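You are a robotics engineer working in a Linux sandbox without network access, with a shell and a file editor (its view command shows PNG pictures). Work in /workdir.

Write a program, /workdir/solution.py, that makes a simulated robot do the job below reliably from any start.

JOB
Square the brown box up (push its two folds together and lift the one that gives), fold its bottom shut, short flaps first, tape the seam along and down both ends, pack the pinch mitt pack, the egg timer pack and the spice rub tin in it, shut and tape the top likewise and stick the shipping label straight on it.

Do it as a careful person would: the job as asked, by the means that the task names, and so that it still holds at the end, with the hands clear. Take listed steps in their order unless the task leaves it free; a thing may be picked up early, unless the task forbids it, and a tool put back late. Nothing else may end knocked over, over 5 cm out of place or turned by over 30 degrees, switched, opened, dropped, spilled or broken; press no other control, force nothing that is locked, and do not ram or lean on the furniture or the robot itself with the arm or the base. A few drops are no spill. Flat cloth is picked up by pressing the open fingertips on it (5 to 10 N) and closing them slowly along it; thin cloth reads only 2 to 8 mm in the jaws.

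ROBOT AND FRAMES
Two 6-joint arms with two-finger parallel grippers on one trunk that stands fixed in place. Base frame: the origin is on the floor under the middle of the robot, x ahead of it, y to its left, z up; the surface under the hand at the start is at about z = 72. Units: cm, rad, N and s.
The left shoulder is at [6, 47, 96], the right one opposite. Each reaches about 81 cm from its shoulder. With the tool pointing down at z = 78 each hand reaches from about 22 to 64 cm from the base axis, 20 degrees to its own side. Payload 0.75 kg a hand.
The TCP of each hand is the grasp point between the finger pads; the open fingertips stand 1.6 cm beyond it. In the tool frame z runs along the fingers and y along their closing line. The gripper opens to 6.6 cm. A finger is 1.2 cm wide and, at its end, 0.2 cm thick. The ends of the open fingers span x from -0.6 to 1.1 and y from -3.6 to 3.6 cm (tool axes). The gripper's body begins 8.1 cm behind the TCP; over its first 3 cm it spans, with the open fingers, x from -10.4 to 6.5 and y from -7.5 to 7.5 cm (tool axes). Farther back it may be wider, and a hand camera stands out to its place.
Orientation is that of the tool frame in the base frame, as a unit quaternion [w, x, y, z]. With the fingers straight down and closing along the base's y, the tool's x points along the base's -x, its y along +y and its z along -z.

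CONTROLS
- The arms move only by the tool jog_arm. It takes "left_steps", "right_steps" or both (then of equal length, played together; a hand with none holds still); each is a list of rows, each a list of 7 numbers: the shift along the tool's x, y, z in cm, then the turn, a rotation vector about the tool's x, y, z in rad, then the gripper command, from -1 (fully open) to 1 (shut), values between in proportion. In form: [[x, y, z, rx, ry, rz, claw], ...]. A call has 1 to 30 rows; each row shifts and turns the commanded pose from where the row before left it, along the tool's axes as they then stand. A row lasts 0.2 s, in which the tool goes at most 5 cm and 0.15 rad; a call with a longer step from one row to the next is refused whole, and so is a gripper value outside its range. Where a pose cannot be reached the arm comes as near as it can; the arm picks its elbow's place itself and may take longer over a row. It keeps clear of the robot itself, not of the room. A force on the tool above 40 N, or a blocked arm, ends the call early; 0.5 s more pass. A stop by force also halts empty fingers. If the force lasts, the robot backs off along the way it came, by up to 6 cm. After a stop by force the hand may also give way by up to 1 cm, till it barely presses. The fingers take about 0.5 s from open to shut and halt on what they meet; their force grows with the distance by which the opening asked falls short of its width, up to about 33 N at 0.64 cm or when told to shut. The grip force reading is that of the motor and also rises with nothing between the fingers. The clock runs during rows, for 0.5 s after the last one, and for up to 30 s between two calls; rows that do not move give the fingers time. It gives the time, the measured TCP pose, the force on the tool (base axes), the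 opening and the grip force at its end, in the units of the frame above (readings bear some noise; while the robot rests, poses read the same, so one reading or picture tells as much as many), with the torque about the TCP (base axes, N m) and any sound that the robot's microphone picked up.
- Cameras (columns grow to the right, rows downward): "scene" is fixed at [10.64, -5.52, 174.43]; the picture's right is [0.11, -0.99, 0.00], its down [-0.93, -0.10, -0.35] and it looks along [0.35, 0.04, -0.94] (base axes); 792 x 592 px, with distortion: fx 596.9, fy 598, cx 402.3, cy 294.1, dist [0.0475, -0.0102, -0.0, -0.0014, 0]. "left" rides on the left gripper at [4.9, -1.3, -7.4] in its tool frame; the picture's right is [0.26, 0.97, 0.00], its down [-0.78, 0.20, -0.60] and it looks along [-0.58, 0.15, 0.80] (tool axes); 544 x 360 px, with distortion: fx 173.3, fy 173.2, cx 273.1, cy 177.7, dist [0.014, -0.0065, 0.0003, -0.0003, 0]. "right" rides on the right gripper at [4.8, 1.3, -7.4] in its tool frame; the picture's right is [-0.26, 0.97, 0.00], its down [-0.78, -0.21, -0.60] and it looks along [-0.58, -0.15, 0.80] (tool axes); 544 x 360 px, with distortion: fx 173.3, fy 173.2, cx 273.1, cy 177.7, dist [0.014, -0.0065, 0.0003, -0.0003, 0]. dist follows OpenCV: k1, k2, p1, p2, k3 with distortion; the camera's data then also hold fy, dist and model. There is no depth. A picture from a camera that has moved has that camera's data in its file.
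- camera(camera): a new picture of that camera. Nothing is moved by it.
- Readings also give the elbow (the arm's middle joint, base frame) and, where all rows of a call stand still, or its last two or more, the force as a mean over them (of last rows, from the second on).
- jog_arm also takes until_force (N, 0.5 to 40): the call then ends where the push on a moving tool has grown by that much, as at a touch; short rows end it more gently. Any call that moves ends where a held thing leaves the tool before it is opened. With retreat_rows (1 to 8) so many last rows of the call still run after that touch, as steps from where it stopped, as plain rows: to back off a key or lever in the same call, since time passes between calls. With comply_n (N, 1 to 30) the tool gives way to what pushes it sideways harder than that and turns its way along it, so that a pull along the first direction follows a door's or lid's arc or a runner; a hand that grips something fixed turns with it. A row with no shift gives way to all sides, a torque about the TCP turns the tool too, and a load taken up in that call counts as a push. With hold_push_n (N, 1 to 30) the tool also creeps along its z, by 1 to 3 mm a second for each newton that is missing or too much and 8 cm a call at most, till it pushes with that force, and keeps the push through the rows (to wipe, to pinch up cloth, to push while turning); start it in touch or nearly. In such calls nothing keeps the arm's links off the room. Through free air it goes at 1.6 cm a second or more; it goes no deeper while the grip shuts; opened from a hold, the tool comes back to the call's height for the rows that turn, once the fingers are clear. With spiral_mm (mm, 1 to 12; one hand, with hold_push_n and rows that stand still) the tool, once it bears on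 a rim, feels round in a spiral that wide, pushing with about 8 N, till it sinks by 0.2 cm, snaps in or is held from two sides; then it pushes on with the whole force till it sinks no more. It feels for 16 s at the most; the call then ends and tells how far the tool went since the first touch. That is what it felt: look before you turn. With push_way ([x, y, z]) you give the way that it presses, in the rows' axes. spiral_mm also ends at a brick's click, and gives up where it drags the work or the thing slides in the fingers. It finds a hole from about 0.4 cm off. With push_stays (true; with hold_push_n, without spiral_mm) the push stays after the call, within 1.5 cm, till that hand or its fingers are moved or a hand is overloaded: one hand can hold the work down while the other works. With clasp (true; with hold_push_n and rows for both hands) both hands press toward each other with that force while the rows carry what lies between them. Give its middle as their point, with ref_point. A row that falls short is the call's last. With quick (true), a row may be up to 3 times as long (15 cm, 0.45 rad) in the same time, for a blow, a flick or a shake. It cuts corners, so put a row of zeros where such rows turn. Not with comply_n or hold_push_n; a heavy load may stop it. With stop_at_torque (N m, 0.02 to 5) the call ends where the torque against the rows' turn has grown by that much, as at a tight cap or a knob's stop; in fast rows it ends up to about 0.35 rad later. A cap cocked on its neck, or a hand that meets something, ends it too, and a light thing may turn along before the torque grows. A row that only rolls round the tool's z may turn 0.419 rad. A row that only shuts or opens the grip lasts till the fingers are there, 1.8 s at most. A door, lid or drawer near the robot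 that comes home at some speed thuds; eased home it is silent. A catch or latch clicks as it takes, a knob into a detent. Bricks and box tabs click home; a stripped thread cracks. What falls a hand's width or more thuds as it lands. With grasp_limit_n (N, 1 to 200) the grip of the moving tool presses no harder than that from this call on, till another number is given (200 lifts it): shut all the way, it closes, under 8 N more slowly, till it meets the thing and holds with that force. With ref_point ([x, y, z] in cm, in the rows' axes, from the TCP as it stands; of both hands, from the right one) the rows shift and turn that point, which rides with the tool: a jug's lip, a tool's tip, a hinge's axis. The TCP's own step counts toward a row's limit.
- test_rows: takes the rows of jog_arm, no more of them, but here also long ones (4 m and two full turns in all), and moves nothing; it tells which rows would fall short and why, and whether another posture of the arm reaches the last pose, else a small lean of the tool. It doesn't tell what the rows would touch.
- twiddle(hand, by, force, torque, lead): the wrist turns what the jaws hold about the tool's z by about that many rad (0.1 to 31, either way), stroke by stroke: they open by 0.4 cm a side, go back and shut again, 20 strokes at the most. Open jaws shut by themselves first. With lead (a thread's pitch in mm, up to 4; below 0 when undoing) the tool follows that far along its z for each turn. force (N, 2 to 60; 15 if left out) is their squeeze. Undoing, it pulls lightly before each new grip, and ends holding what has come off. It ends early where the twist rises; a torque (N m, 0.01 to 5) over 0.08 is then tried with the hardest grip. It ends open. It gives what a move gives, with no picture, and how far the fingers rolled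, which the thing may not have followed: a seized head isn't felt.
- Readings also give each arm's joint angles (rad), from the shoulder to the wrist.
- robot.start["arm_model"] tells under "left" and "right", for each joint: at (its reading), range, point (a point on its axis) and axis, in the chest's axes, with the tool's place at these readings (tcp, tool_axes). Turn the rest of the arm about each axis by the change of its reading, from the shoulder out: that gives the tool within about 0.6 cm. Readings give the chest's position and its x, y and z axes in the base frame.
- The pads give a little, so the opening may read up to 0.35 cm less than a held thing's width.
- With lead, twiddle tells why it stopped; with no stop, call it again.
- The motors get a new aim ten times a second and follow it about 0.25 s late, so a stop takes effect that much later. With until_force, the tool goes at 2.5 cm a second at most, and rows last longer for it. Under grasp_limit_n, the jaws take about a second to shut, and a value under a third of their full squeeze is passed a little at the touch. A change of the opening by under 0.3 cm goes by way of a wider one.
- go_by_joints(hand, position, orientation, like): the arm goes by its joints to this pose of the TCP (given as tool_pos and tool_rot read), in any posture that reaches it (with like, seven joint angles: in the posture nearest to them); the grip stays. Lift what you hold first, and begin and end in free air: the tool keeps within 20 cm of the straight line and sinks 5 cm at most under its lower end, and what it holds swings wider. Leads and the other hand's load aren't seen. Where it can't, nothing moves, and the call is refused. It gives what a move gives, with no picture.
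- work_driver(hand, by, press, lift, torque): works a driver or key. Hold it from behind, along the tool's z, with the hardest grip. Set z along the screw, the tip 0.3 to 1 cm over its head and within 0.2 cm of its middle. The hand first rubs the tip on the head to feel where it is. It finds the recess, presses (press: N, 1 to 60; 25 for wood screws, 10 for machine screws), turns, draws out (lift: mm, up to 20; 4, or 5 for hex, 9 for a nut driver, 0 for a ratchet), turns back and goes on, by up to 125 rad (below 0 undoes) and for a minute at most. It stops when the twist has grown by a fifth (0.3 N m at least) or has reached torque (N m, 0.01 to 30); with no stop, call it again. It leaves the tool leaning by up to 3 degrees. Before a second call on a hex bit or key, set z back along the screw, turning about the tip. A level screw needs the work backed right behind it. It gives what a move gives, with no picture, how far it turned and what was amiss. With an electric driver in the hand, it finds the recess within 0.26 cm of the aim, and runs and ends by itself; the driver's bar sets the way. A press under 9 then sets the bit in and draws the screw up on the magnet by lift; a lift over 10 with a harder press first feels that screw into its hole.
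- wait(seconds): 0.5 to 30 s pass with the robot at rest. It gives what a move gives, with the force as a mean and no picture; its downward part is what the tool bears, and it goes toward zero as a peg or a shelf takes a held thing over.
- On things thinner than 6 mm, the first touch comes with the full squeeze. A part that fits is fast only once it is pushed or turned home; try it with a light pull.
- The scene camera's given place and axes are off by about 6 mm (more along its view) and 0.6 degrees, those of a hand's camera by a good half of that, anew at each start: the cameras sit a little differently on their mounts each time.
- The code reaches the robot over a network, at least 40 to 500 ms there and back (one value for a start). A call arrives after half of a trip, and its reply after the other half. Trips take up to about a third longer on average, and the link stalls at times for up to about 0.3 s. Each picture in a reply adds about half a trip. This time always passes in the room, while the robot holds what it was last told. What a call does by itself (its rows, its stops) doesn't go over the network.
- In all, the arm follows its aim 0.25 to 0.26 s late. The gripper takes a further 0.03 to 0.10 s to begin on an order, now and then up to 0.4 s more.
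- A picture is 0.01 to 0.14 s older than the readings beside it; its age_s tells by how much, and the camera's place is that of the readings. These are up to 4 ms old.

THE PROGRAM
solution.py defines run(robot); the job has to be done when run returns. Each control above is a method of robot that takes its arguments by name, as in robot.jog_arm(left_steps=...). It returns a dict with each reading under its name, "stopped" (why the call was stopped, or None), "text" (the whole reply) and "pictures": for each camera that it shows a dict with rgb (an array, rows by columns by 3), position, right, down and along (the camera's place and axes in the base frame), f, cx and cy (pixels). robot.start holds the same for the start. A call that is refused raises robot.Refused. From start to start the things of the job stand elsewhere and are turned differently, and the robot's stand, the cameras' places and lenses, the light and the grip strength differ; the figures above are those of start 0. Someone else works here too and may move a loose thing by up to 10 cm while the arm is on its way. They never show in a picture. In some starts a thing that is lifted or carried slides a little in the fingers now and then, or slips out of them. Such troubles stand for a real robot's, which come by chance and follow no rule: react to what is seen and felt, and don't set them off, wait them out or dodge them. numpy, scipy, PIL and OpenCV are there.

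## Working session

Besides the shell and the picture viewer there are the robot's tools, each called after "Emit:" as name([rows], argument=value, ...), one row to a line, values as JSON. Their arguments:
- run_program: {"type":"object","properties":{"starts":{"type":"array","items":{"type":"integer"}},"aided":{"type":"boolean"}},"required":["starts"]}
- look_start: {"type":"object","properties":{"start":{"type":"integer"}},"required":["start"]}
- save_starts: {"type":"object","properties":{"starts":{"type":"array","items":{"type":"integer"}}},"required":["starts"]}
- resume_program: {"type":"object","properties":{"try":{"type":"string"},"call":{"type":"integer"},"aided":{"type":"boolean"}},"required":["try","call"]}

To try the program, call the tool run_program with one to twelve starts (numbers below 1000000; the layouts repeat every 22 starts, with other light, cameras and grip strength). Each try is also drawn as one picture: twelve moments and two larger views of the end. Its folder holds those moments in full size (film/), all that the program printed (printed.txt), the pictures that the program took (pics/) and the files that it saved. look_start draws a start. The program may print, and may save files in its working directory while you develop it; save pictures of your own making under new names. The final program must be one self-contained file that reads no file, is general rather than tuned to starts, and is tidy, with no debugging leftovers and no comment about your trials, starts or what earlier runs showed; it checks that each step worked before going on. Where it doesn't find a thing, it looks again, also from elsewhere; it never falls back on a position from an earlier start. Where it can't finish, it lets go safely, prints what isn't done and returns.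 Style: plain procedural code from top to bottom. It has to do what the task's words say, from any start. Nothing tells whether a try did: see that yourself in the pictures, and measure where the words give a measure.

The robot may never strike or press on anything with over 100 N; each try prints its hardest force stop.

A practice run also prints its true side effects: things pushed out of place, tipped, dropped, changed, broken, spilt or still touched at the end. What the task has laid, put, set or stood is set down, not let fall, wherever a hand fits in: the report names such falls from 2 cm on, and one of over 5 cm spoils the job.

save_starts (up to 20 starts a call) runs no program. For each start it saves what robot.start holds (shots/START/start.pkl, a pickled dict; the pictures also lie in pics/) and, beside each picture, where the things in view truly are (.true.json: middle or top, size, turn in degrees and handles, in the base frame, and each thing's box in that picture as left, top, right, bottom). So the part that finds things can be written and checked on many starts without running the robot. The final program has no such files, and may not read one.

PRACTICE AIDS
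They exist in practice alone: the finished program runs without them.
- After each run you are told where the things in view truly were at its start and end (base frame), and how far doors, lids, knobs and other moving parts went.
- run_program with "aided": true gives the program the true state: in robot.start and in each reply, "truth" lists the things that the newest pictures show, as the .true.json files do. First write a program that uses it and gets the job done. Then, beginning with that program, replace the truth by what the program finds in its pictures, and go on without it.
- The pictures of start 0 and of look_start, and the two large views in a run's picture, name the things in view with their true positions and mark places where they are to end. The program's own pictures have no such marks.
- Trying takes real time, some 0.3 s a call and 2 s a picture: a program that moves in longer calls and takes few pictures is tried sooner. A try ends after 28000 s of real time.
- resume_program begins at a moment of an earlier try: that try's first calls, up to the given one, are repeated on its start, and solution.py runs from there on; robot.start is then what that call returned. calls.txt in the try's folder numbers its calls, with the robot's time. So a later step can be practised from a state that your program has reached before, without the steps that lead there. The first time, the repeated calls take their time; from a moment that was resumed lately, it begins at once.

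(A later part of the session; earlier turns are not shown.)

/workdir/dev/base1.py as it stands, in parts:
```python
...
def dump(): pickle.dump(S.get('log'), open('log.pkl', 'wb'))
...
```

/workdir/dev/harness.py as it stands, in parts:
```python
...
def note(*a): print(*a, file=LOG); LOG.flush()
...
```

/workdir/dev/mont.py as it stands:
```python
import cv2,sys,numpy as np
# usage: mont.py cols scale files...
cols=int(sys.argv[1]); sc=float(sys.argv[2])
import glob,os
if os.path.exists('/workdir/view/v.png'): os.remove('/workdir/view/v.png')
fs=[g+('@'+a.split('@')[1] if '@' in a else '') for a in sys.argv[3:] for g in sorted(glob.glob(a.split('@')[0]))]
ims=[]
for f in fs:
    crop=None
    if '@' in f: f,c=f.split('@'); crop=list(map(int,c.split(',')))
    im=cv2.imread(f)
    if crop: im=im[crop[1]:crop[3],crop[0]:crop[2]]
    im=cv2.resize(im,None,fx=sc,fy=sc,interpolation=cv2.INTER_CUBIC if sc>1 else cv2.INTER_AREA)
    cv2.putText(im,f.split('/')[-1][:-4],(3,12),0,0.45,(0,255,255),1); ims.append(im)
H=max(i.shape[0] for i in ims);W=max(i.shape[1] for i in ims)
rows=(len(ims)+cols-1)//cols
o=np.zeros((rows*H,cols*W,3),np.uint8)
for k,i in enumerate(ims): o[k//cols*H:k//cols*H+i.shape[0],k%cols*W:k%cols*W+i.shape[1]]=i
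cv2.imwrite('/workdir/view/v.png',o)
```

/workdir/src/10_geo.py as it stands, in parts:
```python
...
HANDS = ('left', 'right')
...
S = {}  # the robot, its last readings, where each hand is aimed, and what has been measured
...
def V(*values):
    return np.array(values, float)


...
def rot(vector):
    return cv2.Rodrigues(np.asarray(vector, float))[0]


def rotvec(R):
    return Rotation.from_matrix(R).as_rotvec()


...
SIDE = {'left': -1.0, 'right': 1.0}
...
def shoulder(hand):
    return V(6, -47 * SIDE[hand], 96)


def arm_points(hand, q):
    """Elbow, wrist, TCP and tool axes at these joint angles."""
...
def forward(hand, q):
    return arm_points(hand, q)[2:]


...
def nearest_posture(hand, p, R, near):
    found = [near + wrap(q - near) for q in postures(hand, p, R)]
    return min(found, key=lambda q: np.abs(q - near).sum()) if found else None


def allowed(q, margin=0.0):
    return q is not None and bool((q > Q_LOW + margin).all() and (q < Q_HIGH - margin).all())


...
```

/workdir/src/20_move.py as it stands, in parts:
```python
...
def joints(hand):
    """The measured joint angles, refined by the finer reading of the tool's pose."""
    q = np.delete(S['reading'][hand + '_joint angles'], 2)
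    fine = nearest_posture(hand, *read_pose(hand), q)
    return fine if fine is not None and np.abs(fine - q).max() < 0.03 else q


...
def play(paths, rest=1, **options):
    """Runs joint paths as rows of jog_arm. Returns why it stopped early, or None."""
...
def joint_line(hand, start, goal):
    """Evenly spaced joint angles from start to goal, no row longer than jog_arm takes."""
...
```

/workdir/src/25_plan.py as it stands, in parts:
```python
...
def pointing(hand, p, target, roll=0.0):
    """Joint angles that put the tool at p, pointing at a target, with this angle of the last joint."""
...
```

```bash
cd /workdir && cat src/40_flat.py src/45_survey.py dev/harness.py dev/e4.py dev/mk.sh dev/load.py; ls runs; cat runs/008_start3/log.txt
```

```text
# ---------------------------------------------------------------- the flat box, and measuring the arms against it

def flat_edges():
    """The edges of the flat box's upper layer: x from the lower long wall's middle toward the right fold."""
    edges = []
    for s in (1, -1):
        for a, b, outward in (((-11.6, 12.8), (3.6, 12.8), (0, 1)), ((4.4, 13.15), (27.6, 13.15), (0, 1)),
                              ((-11.7, 5.5), (-11.7, 12.6), (-1, 0)), ((27.7, 5.5), (27.7, 13), (1, 0)),
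                              ((3.72, 5.5), (3.72, 12.6), (1, 0)), ((4.28, 5.5), (4.28, 12.6), (-1, 0))):
            ends = [(x, y * s, np.interp(x, (-12, 4), (0.78, 1.3))) for x, y in (a, b)]
            edges.append((*ends, (outward[0], outward[1] * s, 0)))
    return edge_points(edges)


FLAT = flat_edges()


def flat_shape(place):
    points, tangents, outward = FLAT @ rz(place[2]).T
    return points + V(place[0], place[1], TABLE), tangents, outward, lambda cam: np.ones(len(points), bool)


def search_flat(cam):
    """The place (x, y, heading) where a card-coloured rectangle of the flat box's size shows best."""
    colour, free = card_mask(cam, 0.45), uncovered(cam)
    vote = np.where(free > 0, 2 * colour - 1, 0).astype(np.float32)
    kernel = np.full((32, 46), -1.0, np.float32)
    kernel[3:-3, 3:-3] = 0.5
    u, v = np.meshgrid(np.arange(-55, 56.0), np.arange(-45, 46.0))
    best = (-np.inf, None)
    for heading in np.radians(np.arange(-135, -44, 3)):
        grid = np.stack([u, v, 0 * u], -1) @ rz(heading).T + V(40, -20, TABLE + 1)
        score = cv2.matchTemplate(sample(vote, project(cam, grid)), kernel, cv2.TM_CCORR)
        i, j = np.unravel_index(score.argmax(), score.shape)
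        middle = (grid[i + 15, j + 22] + grid[i + 16, j + 23]) / 2 - 8 * rz(heading)[:, 0]
        best = max(best, (score[i, j], (middle[0], middle[1], heading)), key=lambda entry: entry[0])
    return V(*best[1])


def camera_against_flat(cam, place):
    """How a camera's given pose has to be shifted and turned to see the flat box at this place."""
    hand, best = cam['name'] != 'scene', None
    for reaches in ((8, 5, 3, 2, 2), (18, 12, 8, 5, 3, 2, 2), (32, 24, 16, 10, 6, 3, 2, 2)):
        _, errors, hits, share, information = fit_edges([cam], lambda _: flat_shape(place), [], [], card_mask,
                                                        reaches, (1.5, 0.06) if hand else (1.5, 0.015))
        if best is None or hits > best[0]:
            best = hits, share, nudged(cam, errors[0]), information
        if share > 0.85:
            break
    hits, share, real, information = best
    if hits < 70 or share < 0.6:
        return None
    given = cam['given']
    R = sum(np.outer(real[k], given[k]) for k in ('right', 'down', 'along'))
    shift = real['position'] - given['pivot'] - R @ (given['position'] - given['pivot'])
    floor = np.diag(np.repeat((0.15, 0.004) if hand else (0.03, 0.0005), 3) ** 2)
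    weight = np.linalg.cholesky(np.linalg.inv(np.linalg.inv(information) + floor)).T
    return dict(name=cam['name'], joints=given.get('joints'), pivot=given['pivot'], place=place,
                shift=shift, turn=R, weight=weight)


ERROR_SPREAD = np.r_[np.radians([0.8, 0.8, 1.2, 2.5, 0.8, 1.8]), [0.6] * 3, [0.018] * 3, [0.2] * 3, [0.005] * 3]


def calibrate(views, place):
    """Finds the box's place and the errors of both arms and the scene camera that agree with all views."""
    spread = np.r_[[20, 20, 1], ERROR_SPREAD, ERROR_SPREAD, [0.5] * 3, [0.008] * 3]
    start = np.r_[place, np.zeros(42)]

    def misses(x):
        out = [(x - start) / spread]
        for view in views:
            R = rz(x[2] - view['place'][2])
            pivot = R @ (view['pivot'] + view['shift'] - V(*view['place'][:2], 0)) + V(x[0], x[1], 0)
            if view['name'] == 'scene':
                model = x[39:]
            else:
                model = hand_error(view['name'], view['joints'], x[3:21] if view['name'] == 'left' else x[21:39])
            miss = view['weight'] @ np.r_[pivot - view['pivot'] - model[:3], rotvec(R @ view['turn']) - model[3:]]
            out.append(miss / (1 + miss @ miss / 40) ** 0.25)
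        return np.concatenate(out)

    guess = np.r_[place, S['error']['left'], S['error']['right'], S.get('scene error', np.zeros(6))]
    x = least_squares(misses, guess, x_scale=spread, max_nfev=12).x
    S['error'], S['scene error'] = {'left': x[3:21], 'right': x[21:39]}, x[39:]
    return x[:3]


VIEWS = {'right': (((-4, -6, 24), 0.3), ((0, -22, 18), 0.0), ((-2, -18, 18), 1.6), ((-13, -6, 20), 1.7),
                   ((-2, 6, 22), 0.2), ((-4, -2, 22), -1.4)),
         'left': (((-6, 18, 24), 0.3), ((2, 26, 17), 0.0), ((0, 24, 18), 1.6), ((-12, 20, 20), 1.5),
                  ((-10, 14, 18), -1.4), ((2, 28, 26), -1.2))}


def survey():
    """Finds the flat box and looks at it from several postures of each arm, which tells the arms' errors."""
    scene = prepared('scene', S['robot'].start['pictures']['scene'])
    place = fit_edges([scene], flat_shape, search_flat(scene), (3, 3, 0.1), card_mask, (12, 8, 5, 3, 2))[0]
    views = [view for view in [camera_against_flat(scene, place)] if view]
    S['pictures'] = [scene]
    for hand in HANDS:
        park(HANDS[hand == 'left'])
        for offset, roll in VIEWS[hand]:
            middle = V(place[0], place[1], TABLE) + 8 * rz(place[2])[:, 0]
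            p = middle + offset
            p[0] = np.clip(p[0], 28, 44)
            for _ in range(8):
                q = pointing(hand, p, middle, roll)
                if q is not None and q[2] > 0.6:
                    break
                p = p + 3 * unit((shoulder(hand) - p) * V(0.3, 1, 0))
            travel(hand, q)
            S['pictures'].append(look(hand))
            view = camera_against_flat(S['pictures'][-1], place)
            if view:
                views.append(view)
                place = calibrate(views, place)
    S['flat'] = place
    return views


# ======== development harness ========
import pickle, sys, traceback, time
np.set_printoptions(precision=2, suppress=True, linewidth=170)
LOG = open('log.txt', 'w'); H = dict(n=0, pic=0, truth={})
def note(*a): print(*a, file=LOG); LOG.flush()
class Proxy:
    def __init__(s, r): s.r = r; s.start = r.start; s.Refused = r.Refused
    def __getattr__(s, k):
        def f(**a):
            r = getattr(s.r, k)(**a); H['n'] += 1
            if r.get('truth'): H['truth'] = {t['name']: t for t in r['truth']}
            if k == 'camera':
                H['pic'] = H['n']; H['last'] = r['pictures'][a['camera']]
                pickle.dump((H['last'], H['truth'], {x: y for x, y in S['reading'].items() if x not in ('pictures', 'text')}, S['error'], S.get('scene error')), open('%03d_%s.pkl' % (H['n'], a['camera']), 'wb'))
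                cv2.imwrite('%03d_%s.png' % (H['n'], a['camera']), H['last']['rgb'][:, :, ::-1])
            else:
                x = [l for l in r['text'].split('\n') if not l.startswith(('clock', 'left_', 'right_', 'chest', 'left joints', 'right joints', 'truth', 'stops so'))]
                if x: note('   call', H['n'], [l[:200] for l in x])
            return r
        return f
def show(tag='', hands=HANDS):
    for h in hands:
        p, R = pose(h); a = aim(h)
        note('%s [%d] %s tip' % (tag, H['n'], h[0]), tip(h), 'lag', p - a[0], 'F', np.round(force(h)), 'gap', gap(h), S['reading'][h + '_grip_force'])
def state(tag, *cams):
    T = {}
    for c in cams or ('scene',):
        S['robot'].camera(camera=c); T.update(H['truth'])
    o = ' '.join('%s:%.0f' % (''.join(w[0] for w in n.split()[2:]), t['now']) for n, t in sorted(T.items()) if 'now' in t)
    b = T.get('brown box'); note('# %s [%d] t%.0f' % (tag, H['n'], S['reading']['clock']), o, '|', b and (b['centre'], b['yaw'], b['tilt']))
    H['T'] = T
    return T
def checkpoint(name):
    d = {k: v for k, v in S.items() if k not in ('robot', 'reading', 'pictures')}
    pickle.dump((H['n'], d), open('cp_%s.pkl' % name, 'wb')); note('CHECKPOINT', name, H['n']); print('CP', name, H['n'])
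def run(robot):
    begin(Proxy(robot))
    H['truth'] = {t['name']: t for t in robot.start.get('truth') or []}
    if RESUME:
        H['n'], d = pickle.load(open(RESUME, 'rb')); S.update(d)
    try:
        experiment()
    except Exception:
        note(traceback.format_exc()); print(traceback.format_exc()[-600:])
def square_try(o, ex):
    ey = np.cross(UP, ex)
    RL, RR = frame(leaning(ex, 25), np.cross(UP, ex)), frame(leaning(-ex, 20), np.cross(UP, -ex))
    L0 = o - ex * 14; R0 = o + ex * 29.5
    travel('right', at_tip(R0 + UP * 6, RR), 3.0); travel('left', at_tip(L0 + UP * 6, RL), 3.0)
    g = dict(left=at_tip(L0 + UP * 2, RL), right=at_tip(R0 + UP * 2, RR)); move(**g, step=1.5); settle(g); show('low')
    z = {}
    for h in HANDS:
        note(touch(h, -UP * 3.5, 6)); show('touch', [h]); z[h] = tip(h)[2] - TABLE
    g = dict(left=at_tip(L0 + UP * (z['left'] + 0.2), RL), right=at_tip(R0 + UP * (z['right'] + 0.2), RR)); settle(g, 0.15); show('hover')
    move(left=shifted(aim('left'), ex * 1.6), right=shifted(aim('right'), -ex * 1.0), step=0.5); show('near'); state('near')
    move(right=shifted(aim('right'), -ex * 0.8), step=0.3); show('push'); state('push', 'scene', 'left', 'right')
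    hinge = o + ex * 12 + UP * 0.4
    for a0, a1 in ((0, 15), (15, 40), (40, 70), (70, 95)):
        move(right=[at_tip(hinge + 15.3 * (ex * cosd(a) + UP * sind(a)), RR) for a in np.arange(a0 + 5, a1 + 1, 5)], step=0.7); show('arc%d' % a1)
        state('arc%d' % a1)
    move(right=shifted(aim('right'), ex * 5), step=1); state('back5')
    move(right=shifted(aim('right'), ex * 8 + UP * 6), step=1); state('back')
    S['robot'].wait(seconds=10); state('wait')
def experiment():
    b = H['truth']['brown box']
    views = survey(); note(len(views), S['flat'] * V(1, 1, 57.3), b['centre'], b['yaw'])
    for h in HANDS: note(h, np.degrees(S['error'][h][:6]), S['error'][h][6:9], np.degrees(S['error'][h][9:12]), S['error'][h][12:15])
    checkpoint('survey')
    square_try(V(*S['flat'][:2], TABLE), rz(S['flat'][2])[:, 0])
#!/bin/bash
# mk.sh experiment.py [checkpoint.pkl]
cd /workdir; cat src/*.py dev/harness.py $1 > solution.py
if [ -n "$2" ]; then echo "RESUME = '/workdir/$2'" >> solution.py; else echo "RESUME = None" >> solution.py; fi
python3 -m py_compile solution.py
import glob,pickle,json,sys,time
for f in sorted(glob.glob('/workdir/src/*.py')): exec(compile(open(f).read(),f,'exec'))
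np.set_printoptions(precision=2, suppress=True, linewidth=170)
def TT(st):
    T={}
    for s in (st,(st+22)%44):
        if s>39: continue
        for c in ('left','right','scene'):
            for t in json.load(open(f'/workdir/shots/{s}/pics/000_{c}.true.json'))['things']: T.setdefault(t['name'],t)
    return T
class FakeRobot: pass
def fake(st):
    r=FakeRobot(); r.start=pickle.load(open(f'/workdir/shots/{st}/start.pkl','rb')); S.clear(); begin(r); return r
003_start3
004_start0
005_start3
006_start3
007_start28
007_start50
007_start6
008_start3
13 [ 39.88 -10.5  -72.62] [39.9, -10.8, 72.2] -73.0
left [ 0.18 -0.21  0.92 -2.99  0.45 -0.67] [-0.03 -0.69 -0.05] [-0.58 -0.12  0.  ] [-0.44 -0.08  0.25]
right [-0.31  0.04  0.22  2.09 -1.16  4.42] [-0.05 -0.01  0.12] [ 0.52 -0.18 -0.72] [ 0.02 -0.22 -0.12]
CHECKPOINT survey 26
low [30] l tip [35.88  2.94 74.02] lag [0.1  0.29 0.22] F [-6.  9.  5.] gap 3.01 0.0
low [30] r tip [ 48.62 -38.55  73.88] lag [-0.36  0.18  0.03] F [-11.  -1.   5.] gap 3.0 0.1
   call 31 ["stopped in row 7 (left hand): the force on the tool changed by as much as was asked; the commanded pose now lies on the row's line, as far along as the tool got"]
True
touch [31] l tip [35.82  3.   72.19] lag [0. 0. 0.] F [-6.  6.  3.] gap 2.95 0.0
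   call 32 ["stopped in row 5 (right hand): the force on the tool changed by as much as was asked; the commanded pose now lies on the row's line, as far along as the tool got"]
True
touch [32] r tip [ 48.58 -38.46  73.07] lag [0. 0. 0.] F [-2.  1. -4.] gap 3.0 0.1
hover [35] l tip [35.51  2.81 72.23] lag [ 0.05  0.22 -0.54] F [ 2. -2. -4.] gap 2.97 0.1
hover [35] r tip [ 48.63 -38.53  73.11] lag [-0.33  0.42 -0.52] F [10.  3. -7.] gap 2.98 0.0
near [36] l tip [36.17  1.22 72.98] lag [0.2  0.18 0.2 ] F [-7.  9.  4.] gap 2.97 0.1
near [36] r tip [ 48.6  -38.27  73.24] lag [-0.07 -0.28 -0.39] F [15.  1. -7.] gap 3.0 0.0
# near [37] t78 bbf:0 bw:178 fbf:0 ftf:0 lbf:0 ltf:0 lw:2 rbf:-0 rw:2 | ([39.9, -10.8, 72.2], -73.0, 0)
push [38] l tip [36.18  1.19 72.98] lag [0.21 0.15 0.2 ] F [-6.  9.  3.] gap 2.97 0.0
push [38] r tip [ 48.33 -37.47  73.17] lag [-0.09 -0.24 -0.46] F [14. -1. -7.] gap 3.0 0.0
# push [41] t80 bbf:0 btf:0 bw:178 fbf:0 lbf:0 ltf:0 lw:2 rbf:-0 rtf:-0 rw:2 | ([39.9, -10.8, 72.2], -73.0, 0)
arc15 [42] l tip [36.17  1.13 72.99] lag [0.2  0.09 0.21] F [-4.  7.  3.] gap 2.97 0.0
arc15 [42] r tip [ 48.01 -36.28  75.95] lag [ 0.13 -0.23 -0.41] F [13.  1. -8.] gap 3.0 0.0
# arc15 [43] t84 bbf:0 btf:0 bw:178 lbf:0 ltf:0 lw:2 rbf:-0 rtf:-0 rw:2 | ([39.8, -10.8, 72.2], -73.0, 0)
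arc40 [44] l tip [36.17  1.1  72.98] lag [0.2  0.06 0.2 ] F [-4.  6.  3.] gap 2.97 0.0
arc40 [44] r tip [ 46.82 -33.5   81.7 ] lag [-0.13 -0.36 -0.53] F [ 6.  0. -7.] gap 3.0 0.1
# arc40 [45] t87 bbf:0 bw:178 fbf:0 ftf:0 lbf:0 ltf:0 lw:2 rbf:-0 rtf:-0 rw:2 | ([39.8, -10.8, 72.2], -73.0, 0)
arc70 [46] l tip [36.16  1.08 72.96] lag [0.19 0.04 0.18] F [-2.  5.  3.] gap 2.97 0.2
arc70 [46] r tip [ 44.73 -27.34  86.  ] lag [-0.28 -0.39 -0.78] F [ 4.  1. -6.] gap 3.0 0.1
# arc70 [47] t91 bbf:0 btf:0 bw:178 fbf:0 ftf:0 lbf:0 ltf:0 lw:2 rbf:-0 rw:2 | ([39.8, -10.8, 72.2], -73.0, 0)
arc95 [48] l tip [36.17  1.07 72.93] lag [0.21 0.03 0.15] F [-2.  3.  2.] gap 2.97 0.1
arc95 [48] r tip [ 42.89 -21.06  87.47] lag [-0.17 -0.36 -0.17] F [-6. -4. -0.] gap 3.0 0.1
# arc95 [49] t95 bbf:0 btf:0 bw:178 fbf:0 ftf:0 lbf:0 ltf:0 lw:2 rbf:-0 rw:2 | ([39.8, -10.8, 72.2], -73.0, 0)
# back5 [51] t97 bbf:0 btf:0 bw:178 fbf:0 ftf:0 lbf:0 ltf:0 lw:2 rtf:-0 rw:2 | ([39.8, -10.8, 72.2], -73.0, 0)
# back [53] t101 bw:178 fbf:0 ftf:0 lbf:0 ltf:0 lw:2 rbf:-0 rtf:-0 rw:2 | ([39.8, -10.8, 72.2], -73.0, 0)
# wait [55] t101 bw:178 fbf:0 ftf:0 lbf:0 ltf:0 lw:2 rbf:-0 rtf:-0 rw:2 | ([39.8, -10.8, 72.2], -73.0, 0)
```

View /workdir/start0/pics/000_scene.png

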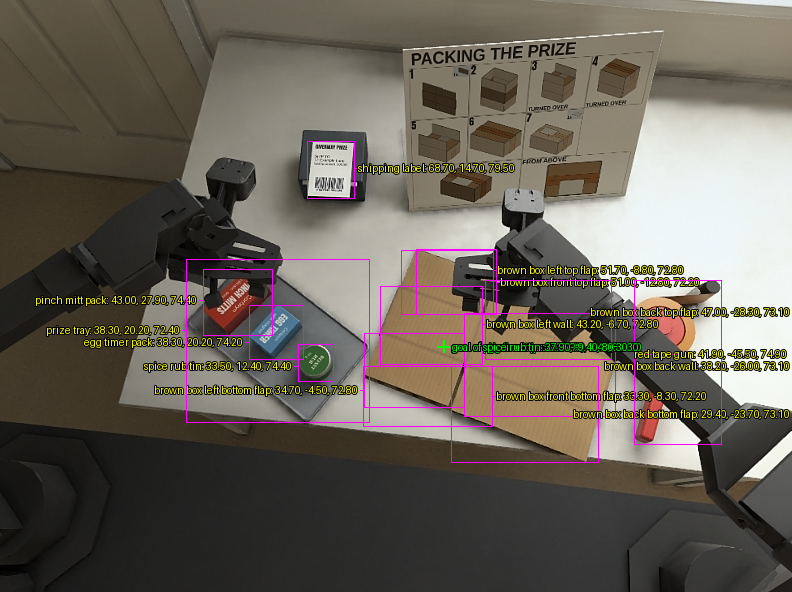

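```bash
cd /workdir && python3 -c "
import json
for t in json.load(open('shots/3/pics/000_scene.true.json'))['things']: print(t)
"; ls runs/008_start3; cat runs/008_start3/printed.txt | head -30; python3 dev/mont.py 3 0.8 runs/008_start3/039_scene.png runs/008_start3/040_left.png runs/008_start3/041_right.png
```

```text
{'name': 'brown box', 'centre': [39.9, -10.8, 72.2], 'size': [24.0, 10.1, 0.4], 'yaw': -73.0, 'tilt': 0, 'foot_top_z': [72.0, 72.3]}
{'name': 'pinch mitt pack', 'centre': [47.4, 15.0, 74.4], 'size': [10.5, 5.2, 4.0], 'yaw': 37.0, 'tilt': 0, 'foot_top_z': [72.4, 76.4], 'box': [302, 266, 366, 318]}
{'name': 'brown box inside', 'top': [35.6, -12.2, 80.3], 'size': [22.8, 14.8], 'yaw': -73.0}
{'name': 'egg timer pack', 'centre': [41.5, 21.8, 74.2], 'size': [7.5, 5.0, 3.6], 'yaw': 41.0, 'tilt': 0, 'foot_top_z': [72.4, 76.0], 'box': [259, 263, 311, 304]}
{'name': 'spice rub tin', 'centre': [35.5, 28.8, 74.4], 'size': [5.6, 5.6, 4.0], 'yaw': 41.0, 'tilt': 0, 'foot_top_z': [72.4, 76.4], 'box': [219, 256, 255, 290]}
{'name': 'shipping label', 'centre': [66.6, 18.4, 79.5], 'size': [7.6, 11.4, 0.0], 'yaw': -83.0, 'tilt': 0, 'foot_top_z': [79.4, 79.6], 'box': [394, 228, 475, 250]}
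{'name': 'brown box left bottom flap', 'centre': [30.3, -9.6, 72.8], 'handles': [[28.0, -13.0, 72.9]], 'moves': 'turns', 'axis': [0.3, -0.95, 0.03], 'pivot': [34.2, -8.4, 72.8], 'now': 0.0, 'shut_open': [90.0, 0.0], 'box': [210, 363, 341, 435]}
{'name': 'prize tray', 'centre': [41.5, 21.8, 72.4], 'size': [17.0, 29.0, 0.8], 'yaw': 41.0, 'tilt': 0, 'foot_top_z': [72.0, 72.8], 'box': [181, 264, 388, 331]}
{'name': 'brown box left wall', 'centre': [38.7, -7.0, 72.8], 'moves': 'turns', 'axis': [-0.95, -0.3, 0.0], 'pivot': [41.1, -14.6, 72.9], 'now': 2.0, 'shut_open': [90.0, 0.0], 'box': [264, 342, 402, 408]}
{'name': 'brown box front bottom flap', 'centre': [31.2, -13.6, 72.2], 'handles': [[26.9, -10.8, 72.2]], 'moves': 'turns', 'axis': [-0.3, 0.95, 0.0], 'pivot': [35.0, -12.4, 72.2], 'now': 0.0, 'shut_open': [90.0, 0.0], 'box': [207, 386, 335, 478]}
{'name': 'brown box left top flap', 'centre': [47.0, -4.4, 72.8], 'handles': [[50.1, -3.4, 72.8]], 'moves': 'turns', 'axis': [-0.3, 0.95, -0.03], 'pivot': [43.1, -5.6, 72.8], 'now': 0.0, 'shut_open': [90.0, 0.0], 'box': [325, 326, 446, 380]}
{'name': 'brown box front top flap', 'centre': [48.6, -8.1, 72.2], 'handles': [[51.7, -7.1, 72.2]], 'moves': 'turns', 'axis': [0.3, -0.95, 0.0], 'pivot': [44.7, -9.3, 72.2], 'now': 0.0, 'shut_open': [90.0, 0.0], 'box': [406, 363, 444, 380]}
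{'name': 'brown box back bottom flap', 'centre': [35.9, -28.8, 73.1], 'handles': [[34.0, -33.5, 73.1]], 'moves': 'turns', 'axis': [0.3, -0.95, 0.0], 'pivot': [39.8, -27.6, 73.1], 'now': 0.0, 'shut_open': [90.0, 0.0], 'box': [282, 409, 501, 555]}
{'name': 'brown box back wall', 'centre': [44.7, -26.1, 73.1], 'moves': 'turns', 'axis': [-0.95, -0.3, 0.0], 'pivot': [48.2, -37.5, 72.9], 'now': 178.0, 'shut_open': [90.0, 0.0], 'box': [339, 379, 570, 515]}
{'name': 'brown box back top flap', 'centre': [53.4, -23.4, 73.1], 'handles': [[56.4, -22.4, 73.1]], 'moves': 'turns', 'axis': [-0.3, 0.95, 0.0], 'pivot': [49.5, -24.6, 73.1], 'now': 0.0, 'shut_open': [90.0, 0.0], 'box': [407, 360, 610, 467]}
{'name': 'brown box right bottom flap', 'centre': [37.5, -32.5, 72.5], 'handles': [[33.7, -31.1, 72.4]], 'moves': 'turns', 'axis': [-0.3, 0.95, -0.03], 'pivot': [41.4, -31.3, 72.5], 'now': -0.0, 'shut_open': [90.0, 0.0], 'box': [331, 475, 503, 556]}
003_left.pkl
003_left.png
005_left.pkl
005_left.png
007_left.pkl
007_left.png
009_left.pkl
009_left.png
011_left.pkl
011_left.png
013_left.pkl
013_left.png
016_right.pkl
016_right.png
018_right.pkl
018_right.png
020_right.pkl
020_right.png
022_right.pkl
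022_right.png
024_right.pkl
024_right.png
026_right.pkl
026_right.png
037_scene.pkl
037_scene.png
039_scene.pkl
039_scene.png
040_left.pkl
040_left.png
041_right.pkl
041_right.png
043_scene.pkl
043_scene.png
045_scene.pkl
045_scene.png
047_scene.pkl
047_scene.png
049_scene.pkl
049_scene.png
051_scene.pkl
051_scene.png
053_scene.pkl
053_scene.png
055_scene.pkl
055_scene.png
calls.txt
cp_survey.pkl
film
film.png
log.txt
pics
printed.txt
solution.py
CP survey 26
```

View /workdir/view/v.png

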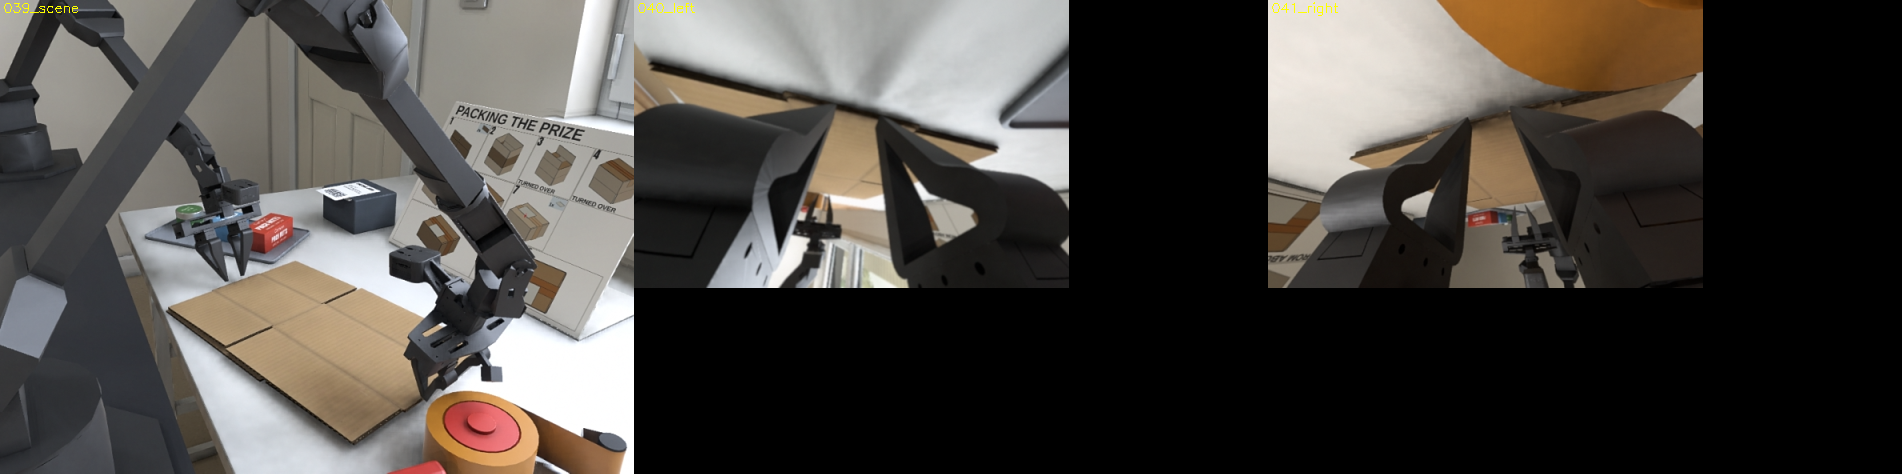

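```bash
cd /workdir && cat > dev/e5.py <<'EOF'
def experiment():
    rng = np.random.default_rng(1); D = []
    for i in range(70):
        paths = {}
        for h in HANDS:
            q0 = S['aim'][h]
            for _ in range(200):
                if i % 5 == 0:
                    p = V(rng.uniform(28, 52), -SIDE[h] * rng.uniform(14, 40), rng.uniform(102, 115))
                    q = pointing(h, p, p + V(rng.uniform(-.3, .6), SIDE[h] * rng.uniform(-.3, .8), -1), rng.uniform(-1.5, 1.5))
                else:
                    q = q0 + rng.normal(size=6) * (0.05 if i % 5 in (1, 2) else 0.015)
                if allowed(q, 0.1) and abs(q[4]) > 0.3 and forward(h, q)[0][2] > 100 and abs(forward(h, q)[0][1]) > 13: break
            paths[h] = joint_line(h, q0, q)
        prev = dict(S['aim'])
        r = play(paths, rest=1 + 2 * (i % 2))
        for h in HANDS:
            D.append((h, prev[h], S['aim'][h], joints(h), V(*S['reading'][h + '_ft_force']), V(*S['reading'][h + '_wrist_torque']), r, i))
    pickle.dump(D, open('fr.pkl', 'wb'))
    note(S['reading']['text']); note(list(S['reading']))
EOF
dev/mk.sh dev/e5.py
```

```text
(no output)
```

Emit:
run_program(starts=[3,6], aided=true)

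```text
start 3: the program ran to its end; ended at 130 s after 70 calls; force stops 0; side effects: none; picture: runs/009_start3/film.png
truly, at the start (base frame, cm): brown box middle [39.9, -10.8, 72.2], turned -73.0 degrees; pinch mitt pack middle [47.4, 15.0, 74.4], turned 37.0 degrees; brown box inside top [35.6, -12.2, 80.3], turned -73.0 degrees; egg timer pack middle [41.5, 21.8, 74.2], turned 41.0 degrees; spice rub tin middle [35.5, 28.8, 74.4], turned 41.0 degrees; shipping label middle [66.6, 18.4, 79.5], turned -83.0 degrees; brown box left bottom flap middle [30.3, -9.6, 72.8], turned to 0.0 degrees (shut 90.0, open 0.0); prize tray middle [41.5, 21.8, 72.4], turned 41.0 degrees; brown box left wall middle [38.7, -7.0, 72.8], turned to 2.0 degrees (shut 90.0, open 0.0); brown box front bottom flap middle [31.2, -13.6, 72.2], turned to 0.0 degrees (shut 90.0, open 0.0); brown box left top flap middle [47.0, -4.4, 72.8], turned to 0.0 degrees (shut 90.0, open 0.0); brown box front top flap middle [48.6, -8.1, 72.2], turned to 0.0 degrees (shut 90.0, open 0.0); brown box back bottom flap middle [35.9, -28.8, 73.1], turned to 0.0 degrees (shut 90.0, open 0.0); brown box back wall middle [44.7, -26.1, 73.1], turned to 178.0 degrees (shut 90.0, open 0.0); brown box back top flap middle [53.4, -23.4, 73.1], turned to 0.0 degrees (shut 90.0, open 0.0); brown box right bottom flap middle [37.5, -32.5, 72.5], turned to -0.0 degrees (shut 90.0, open 0.0)
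truly, at the end (base frame, cm): brown box middle [39.9, -10.8, 72.2], turned -73.0 degrees; pinch mitt pack middle [47.4, 15.0, 74.4], turned 37.0 degrees; brown box inside top [35.6, -12.2, 80.3], turned -73.0 degrees; egg timer pack middle [41.5, 21.8, 74.2], turned 41.0 degrees; spice rub tin middle [35.5, 28.8, 74.4], turned 41.0 degrees; shipping label middle [66.6, 18.4, 79.5], turned -83.0 degrees; prize tray middle [41.5, 21.8, 72.4], turned 41.0 degrees
truly, parts that move: brown box left bottom flap turns from 90 (shut) to 0 (open) degrees: 0 at the start, 0 to 0 on the way, 0 at the end; brown box left wall turns from 90 (shut) to 0 (open) degrees: 2 at the start, 2 to 2 on the way, 2 at the end; brown box front bottom flap turns from 90 (shut) to 0 (open) degrees: 0 at the start, 0 to 0 on the way, 0 at the end; brown box left top flap turns from 90 (shut) to 0 (open) degrees: 0 at the start, 0 to 0 on the way, 0 at the end; brown box front top flap turns from 90 (shut) to 0 (open) degrees: 0 at the start, 0 to 0 on the way, 0 at the end; brown box back bottom flap turns from 90 (shut) to 0 (open) degrees: 0 at the start, 0 to 0 on the way, 0 at the end; brown box back wall turns from 90 (shut) to 0 (open) degrees: 178 at the start, 178 to 178 on the way, 178 at the end; brown box back top flap turns from 90 (shut) to 0 (open) degrees: 0 at the start, 0 to 0 on the way, 0 at the end

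start 6: the program ran to its end; ended at 140 s after 70 calls; force stops 0; side effects: none; picture: runs/009_start6/film.png
truly, at the start (base frame, cm): brown box middle [41.3, -8.5, 72.2], turned -90.0 degrees; pinch mitt pack middle [52.5, 29.0, 74.4], turned 77.0 degrees; brown box inside top [36.8, -8.5, 80.3], turned -90.0 degrees; egg timer pack middle [43.6, 30.5, 74.2], turned 81.0 degrees; spice rub tin middle [34.5, 32.0, 74.4], turned 81.0 degrees; shipping label middle [64.7, 21.0, 79.5], turned -90.0 degrees; brown box left bottom flap middle [32.6, -4.5, 72.8], turned to 0.0 degrees (shut 90.0, open 0.0); brown box front bottom flap middle [32.2, -8.5, 72.2], turned to 0.0 degrees (shut 90.0, open 0.0); brown box left wall middle [41.3, -4.5, 72.8], turned to 2.0 degrees (shut 90.0, open 0.0); prize tray middle [43.6, 30.5, 72.4], turned 81.0 degrees; brown box back bottom flap middle [32.2, -24.5, 73.1], turned to 0.0 degrees (shut 90.0, open 0.0); brown box left top flap middle [50.0, -4.5, 72.8], turned to 0.0 degrees (shut 90.0, open 0.0); brown box front top flap middle [50.4, -8.5, 72.2], turned to 0.0 degrees (shut 90.0, open 0.0); label feeder middle [67.3, 21.0, 75.7], turned -90.0 degrees; brown box back wall middle [41.3, -24.5, 73.1], turned to 178.0 degrees (shut 90.0, open 0.0); brown box back top flap middle [50.4, -24.5, 73.1], turned to 0.0 degrees (shut 90.0, open 0.0)
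truly, at the end (base frame, cm): brown box middle [41.3, -8.5, 72.2], turned -90.0 degrees; pinch mitt pack middle [52.5, 29.0, 74.4], turned 77.0 degrees; brown box inside top [36.8, -8.5, 80.3], turned -90.0 degrees; egg timer pack middle [43.6, 30.5, 74.2], turned 81.0 degrees; spice rub tin middle [34.5, 32.0, 74.4], turned 81.0 degrees; shipping label middle [64.7, 21.0, 79.5], turned -90.0 degrees; prize tray middle [43.6, 30.5, 72.4], turned 81.0 degrees; brown box back wall middle [41.3, -24.5, 73.1], turned to 178.0 degrees (shut 90.0, open 0.0); brown box back bottom flap middle [32.2, -24.5, 73.1], turned to 0.0 degrees (shut 90.0, open 0.0); brown box left wall middle [41.3, -4.5, 72.8], turned to 2.0 degrees (shut 90.0, open 0.0)
truly, parts that move: brown box left bottom flap turns from 90 (shut) to 0 (open) degrees: 0 at the start, 0 to 0 on the way, 0 at the end; brown box front bottom flap turns from 90 (shut) to 0 (open) degrees: 0 at the start, 0 to 0 on the way, 0 at the end; brown box left wall turns from 90 (shut) to 0 (open) degrees: 2 at the start, 2 to 2 on the way, 2 at the end; brown box back bottom flap turns from 90 (shut) to 0 (open) degrees: 0 at the start, 0 to 0 on the way, 0 at the end; brown box left top flap turns from 90 (shut) to 0 (open) degrees: 0 at the start, 0 to 0 on the way, 0 at the end; brown box front top flap turns from 90 (shut) to 0 (open) degrees: 0 at the start, 0 to 0 on the way, 0 at the end; brown box back wall turns from 90 (shut) to 0 (open) degrees: 178 at the start, 178 to 178 on the way, 178 at the end; brown box back top flap turns from 90 (shut) to 0 (open) degrees: 0 at the start, 0 to 0 on the way, 0 at the end
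```

```bash
cd /workdir && tail -25 runs/009_start3/log.txt | cut -c1-600; cat > dev/t11.py <<'EOF'
exec(open('dev/load.py').read())
import matplotlib; matplotlib.use('Agg'); import matplotlib.pyplot as plt
def jac(h,q):
    p,R=forward(h,q); J=np.zeros((6,6))
    for j in range(6):
        e=np.zeros(6); e[j]=1e-5; p2,R2=forward(h,q+e); J[:3,j]=(p2-p)/1e-5/100; J[3:,j]=rotvec(R2@R.T)/1e-5
    return J
fig,ax=plt.subplots(3,6,figsize=(20,10))
for st,c in ((3,'b'),(6,'r')):
    D=pickle.load(open(f'runs/009_start{st}/fr.pkl','rb'))
    for h,m in (('left','o'),('right','x')):
        d=[x for x in D if x[0]==h]
        dq=np.array([x[2]-x[1] for x in d]); lag=np.array([x[3]-x[2] for x in d]); tau=np.array([jac(h,x[3]).T@np.r_[x[4],x[5]] for x in d])
        reach=np.array([np.linalg.norm((arm_points(h,x[3])[1]-shoulder(h))[:2]) for x in d])
        for j in range(6):
            ax[0,j].plot(np.clip(np.degrees(dq[:,j]),-6,6),np.degrees(lag[:,j]),c+m,ms=4)
            ax[1,j].plot(np.degrees(lag[:,j]),tau[:,j],c+m,ms=4)
            big=np.abs(dq[:,j])>0.04
            ax[2,j].plot(reach[big],np.degrees(lag[big,j]),c+m,ms=4)
        print(st,h,[round(np.polyfit(lag[:,j],tau[:,j],1)[0],1) for j in range(6)])
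for a in ax.flat: a.grid()
plt.tight_layout(); plt.savefig('view/v.png',dpi=80)
EOF
python3 dev/t11.py
```

```text
clock: 130.2
left_tool_pos: [44.77, 40.29, 110.98]
left_tool_rot: [-0.189, -0.617, 0.739, -0.192]
left_ft_force: [-1.1, 0.1, -4.5]
left_mean force: [-0.44, 0.68, -3.7]
left_wrist_torque: [0.1, 0.21, -0.14]
left_finger_gap: 6.62
left_grip_force: 0.1
left_joint angles: [-0.091, 0.134, 0.0, 1.332, 0.546, 1.749, 1.379]
left_elbow: [15.85, 47.86, 124.98]
right_tool_pos: [38.66, -15.3, 116.93]
right_tool_rot: [-0.421, 0.758, -0.492, -0.07]
right_ft_force: [0.0, 2.3, 3.0]
right_mean force: [1.7, 2.57, 2.81]
right_wrist_torque: [0.04, -0.28, -0.17]
right_finger_gap: 6.6
right_grip_force: 0.1
right_joint angles: [0.585, -0.133, 0.0, 1.599, 0.541, 0.953, -1.557]
right_elbow: [7.74, -45.74, 126.2]
left joints allow a turn about the tool's z of: [4.363, -1.571]
right joints allow a turn about the tool's z of: [4.538, -1.396]
chest position: [-0.0, -0.03, 96.01]
chest axes: [[1.0, 0.0, 0.0], [0.0, 1.0, 0.0], [0.0, 0.0, 1.0]]
['stopped', 'text', 'clock', 'left_tool_pos', 'left_tool_rot', 'left_ft_force', 'left_mean force', 'left_wrist_torque', 'left_finger_gap', 'left_grip_force', 'left_joint angles', 'left_elbow', 'right_tool_pos', 'right_tool_rot', 'right_ft_force', 'right_mean force', 'right_wrist_torque', 'right_finger_gap', 'right_grip_force', 'right_joint angles', 'right_elbow', "left joints allow a turn about the tool's z of", "right joints allow a turn about the tool's z of", 'chest position', 'chest axes', 'truth', 'pictures']Traceback (most recent call last):
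  File "/workdir/dev/t11.py", line 2, in <module>
    import matplotlib; matplotlib.use('Agg'); import matplotlib.pyplot as plt
    ^^^^^^^^^^^^^^^^^
ModuleNotFoundError: No module named 'matplotlib'
```

```bash
cd /workdir && cat > dev/plot.py <<'EOF'
import cv2, numpy as np
def panel(series, w=320, h=260, title='', lines=False):
    """series: list of (x, y, bgr)"""
    im=np.full((h,w,3),255,np.uint8)
    X=np.concatenate([np.ravel(s[0]) for s in series]); Y=np.concatenate([np.ravel(s[1]) for s in series])
    x0,x1,y0,y1=X.min(),X.max()+1e-9,Y.min(),Y.max()+1e-9
    f=lambda x,y:(int(35+(x-x0)/(x1-x0)*(w-45)),int(h-20-(y-y0)/(y1-y0)*(h-40)))
    for v in np.linspace(y0,y1,5): cv2.line(im,f(x0,v),f(x1,v),(225,)*3); cv2.putText(im,'%.2g'%v,(0,f(x0,v)[1]+4),0,0.35,(0,0,0))
    for v in np.linspace(x0,x1,5): cv2.line(im,f(v,y0),f(v,y1),(225,)*3); cv2.putText(im,'%.3g'%v,(f(v,y0)[0]-12,h-5),0,0.35,(0,0,0))
    if y0<0<y1: cv2.line(im,f(x0,0),f(x1,0),(120,)*3)
    for x,y,c in series:
        P=[f(a,b) for a,b in zip(x,y)]
        for p in P: cv2.circle(im,p,2,c,-1)
        if lines:
            for a,b in zip(P,P[1:]): cv2.line(im,a,b,c)
    cv2.putText(im,title,(40,12),0,0.45,(0,0,0))
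    return im
def grid(P,cols,out='/workdir/view/v.png'):
    while len(P)%cols: P.append(np.full_like(P[0],255))
    cv2.imwrite(out,np.vstack([np.hstack(P[i:i+cols]) for i in range(0,len(P),cols)]))
EOF
cat > dev/t11.py <<'EOF'
exec(open('dev/load.py').read()); exec(open('dev/plot.py').read())
def jac(h,q):
    p,R=forward(h,q); J=np.zeros((6,6))
    for j in range(6):
        e=np.zeros(6); e[j]=1e-5; p2,R2=forward(h,q+e); J[:3,j]=(p2-p)/1e-5/100; J[3:,j]=rotvec(R2@R.T)/1e-5
    return J
A=[[[] for j in range(6)] for i in range(3)]
for st,cs in ((3,((255,0,0),(255,160,0))),(6,((0,0,255),(0,160,255)))):
    D=pickle.load(open(f'runs/009_start{st}/fr.pkl','rb'))
    for h,c in zip(HANDS,cs):
        d=[x for x in D if x[0]==h]
        dq=np.array([x[2]-x[1] for x in d]); lag=np.array([x[3]-x[2] for x in d]); tau=np.array([jac(h,x[3]).T@np.r_[x[4],x[5]] for x in d])
        reach=np.array([np.linalg.norm((arm_points(h,x[3])[1]-shoulder(h))[:2]) for x in d])
        for j in range(6):
            A[0][j].append((np.clip(np.degrees(dq[:,j]),-6,6),np.degrees(lag[:,j]),c))
            A[1][j].append((np.degrees(lag[:,j]),tau[:,j],c))
            big=np.abs(dq[:,j])>0.04
            A[2][j].append((reach[big],np.degrees(lag[big,j]),c))
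        print(st,h,[round(np.polyfit(lag[:,j],tau[:,j],1)[0],1) for j in range(6)])
grid([panel(A[i][j],title=['lag(dq)','tau(lag)','lag(reach)'][i]+str(j)) for i in range(3) for j in range(6)],6)
EOF
python3 dev/t11.py
```

```text
3 left [np.float64(-15.4), np.float64(55.4), np.float64(84.8), np.float64(-8.5), np.float64(86.2), np.float64(1.6)]
3 right [np.float64(13.6), np.float64(17.7), np.float64(93.7), np.float64(3.7), np.float64(-29.2), np.float64(1.3)]
6 left [np.float64(-12.2), np.float64(56.6), np.float64(169.9), np.float64(-5.6), np.float64(26.0), np.float64(1.1)]
6 right [np.float64(12.0), np.float64(32.3), np.float64(140.2), np.float64(8.2), np.float64(50.6), np.float64(0.3)]
```

View /workdir/view/v.png

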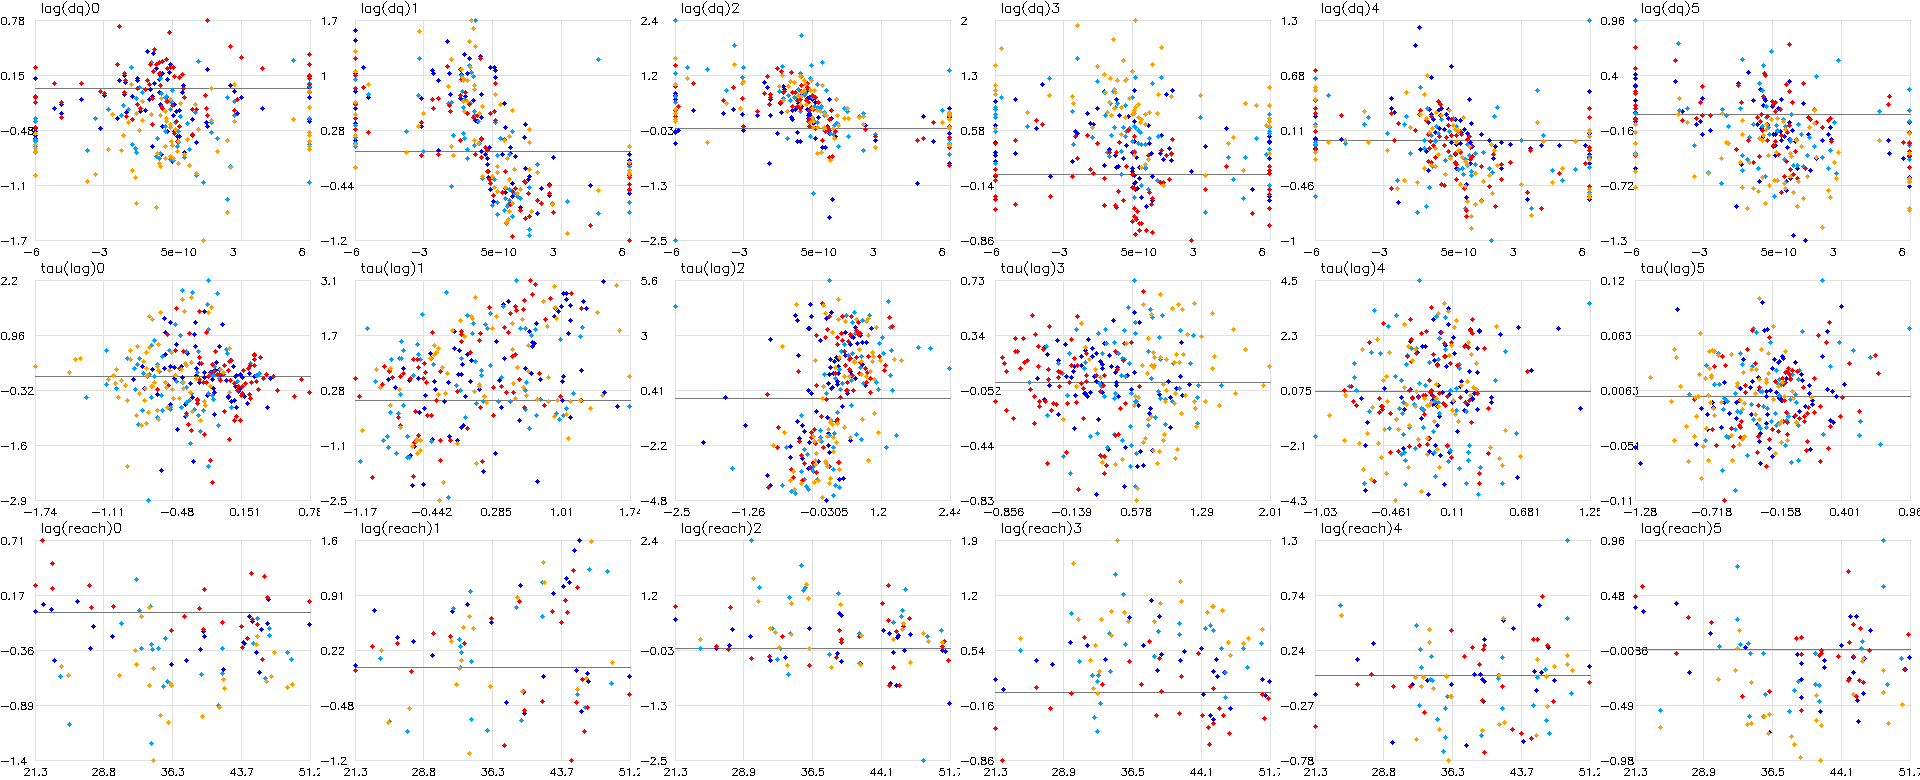

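```bash
cd /workdir && cat > dev/t12.py <<'EOF'
exec(open('dev/load.py').read()); exec(open('dev/plot.py').read())
def jac(h,q):
    p,R=forward(h,q); J=np.zeros((6,6))
    for j in range(6):
        e=np.zeros(6); e[j]=1e-5; p2,R2=forward(h,q+e); J[:3,j]=(p2-p)/1e-5/100; J[3:,j]=rotvec(R2@R.T)/1e-5
    return J
A=[[[] for j in range(6)] for i in range(3)]
for st,cs in ((3,((255,0,0),(255,160,0))),(6,((0,0,255),(0,160,255)))):
    D=pickle.load(open(f'runs/009_start{st}/fr.pkl','rb'))
    for h,c in zip(HANDS,cs):
        d=[x for x in D if x[0]==h]
        p0,R0=forward(h,d[0][1])
        dq=np.array([x[2]-x[1] for x in d]); tau=np.array([jac(h,x[3]).T@np.r_[x[4],x[5]] for x in d])
        def lags(o):
            out=[]
            for x in d:
                p,R=forward(h,x[2]); Q=rot(o[3:6]); out.append(x[3]-nearest_posture(h,p0+o[:3]+Q@(p-p0),Q@R,x[2]))
            return np.array(out)
        def res(o): return np.degrees(lags(o)-np.clip(dq/0.02,-1,1)*o[6:12]-o[12:18]*V(0,1,1,0,0,0)).ravel()
        r=least_squares(res,np.zeros(18),loss='soft_l1',f_scale=0.2); o=r.x
        print(st,h,o[:3],np.degrees(o[3:6]),np.degrees(o[6:12]),np.degrees(o[13:15]),res(o).reshape(-1,6).std(0), 'R0',np.degrees(rotvec(R0@np.diag([-1,1,-1]))))
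        lag=lags(o)
        reach=np.array([np.linalg.norm((arm_points(h,x[3])[1]-shoulder(h))[:2]) for x in d])
        for j in range(6):
            A[0][j].append((np.clip(np.degrees(dq[:,j]),-6,6),np.degrees(lag[:,j]),c))
            A[1][j].append((np.degrees(lag[:,j]),tau[:,j],c))
            big=np.abs(dq[:,j])>0.04
            A[2][j].append((reach[big],np.degrees(lag[big,j]),c))
grid([panel(A[i][j],title=['lag(dq)','tau(lag)','lag(reach)'][i]+str(j)) for i in range(3) for j in range(6)],6)
EOF
python3 dev/t12.py
```

```text
3 left [ 0.14 -0.08  0.65] [-0.71 -0.77  0.07] [-0.1  -0.59 -0.35 -0.17 -0.18 -0.22] [0.73 0.65] [0.2  0.41 0.37 0.19 0.27 0.25] R0 [ 0.57  0.57 -0.11]
3 right [0.19 0.02 0.8 ] [ 0.88 -0.77 -0.18] [-0.15 -0.63 -0.46 -0.15 -0.17 -0.12] [0.57 0.73] [0.21 0.44 0.61 0.21 0.31 0.26] R0 [-0.8   0.46  0.34]
6 left [ 0.16 -0.02  0.74] [-0.37 -1.07  0.  ] [-0.05 -0.62 -0.47 -0.17 -0.22 -0.14] [0.65 0.56] [0.17 0.34 0.3  0.15 0.23 0.19] R0 [ 0.34  0.92 -0.11]
6 right [0.22 0.17 0.87] [ 1.13 -0.53 -0.02] [-0.05 -0.58 -0.36 -0.18 -0.24 -0.14] [0.62 0.7 ] [0.19 0.41 0.3  0.21 0.22 0.19] R0 [-0.92  0.23  0.23]
```

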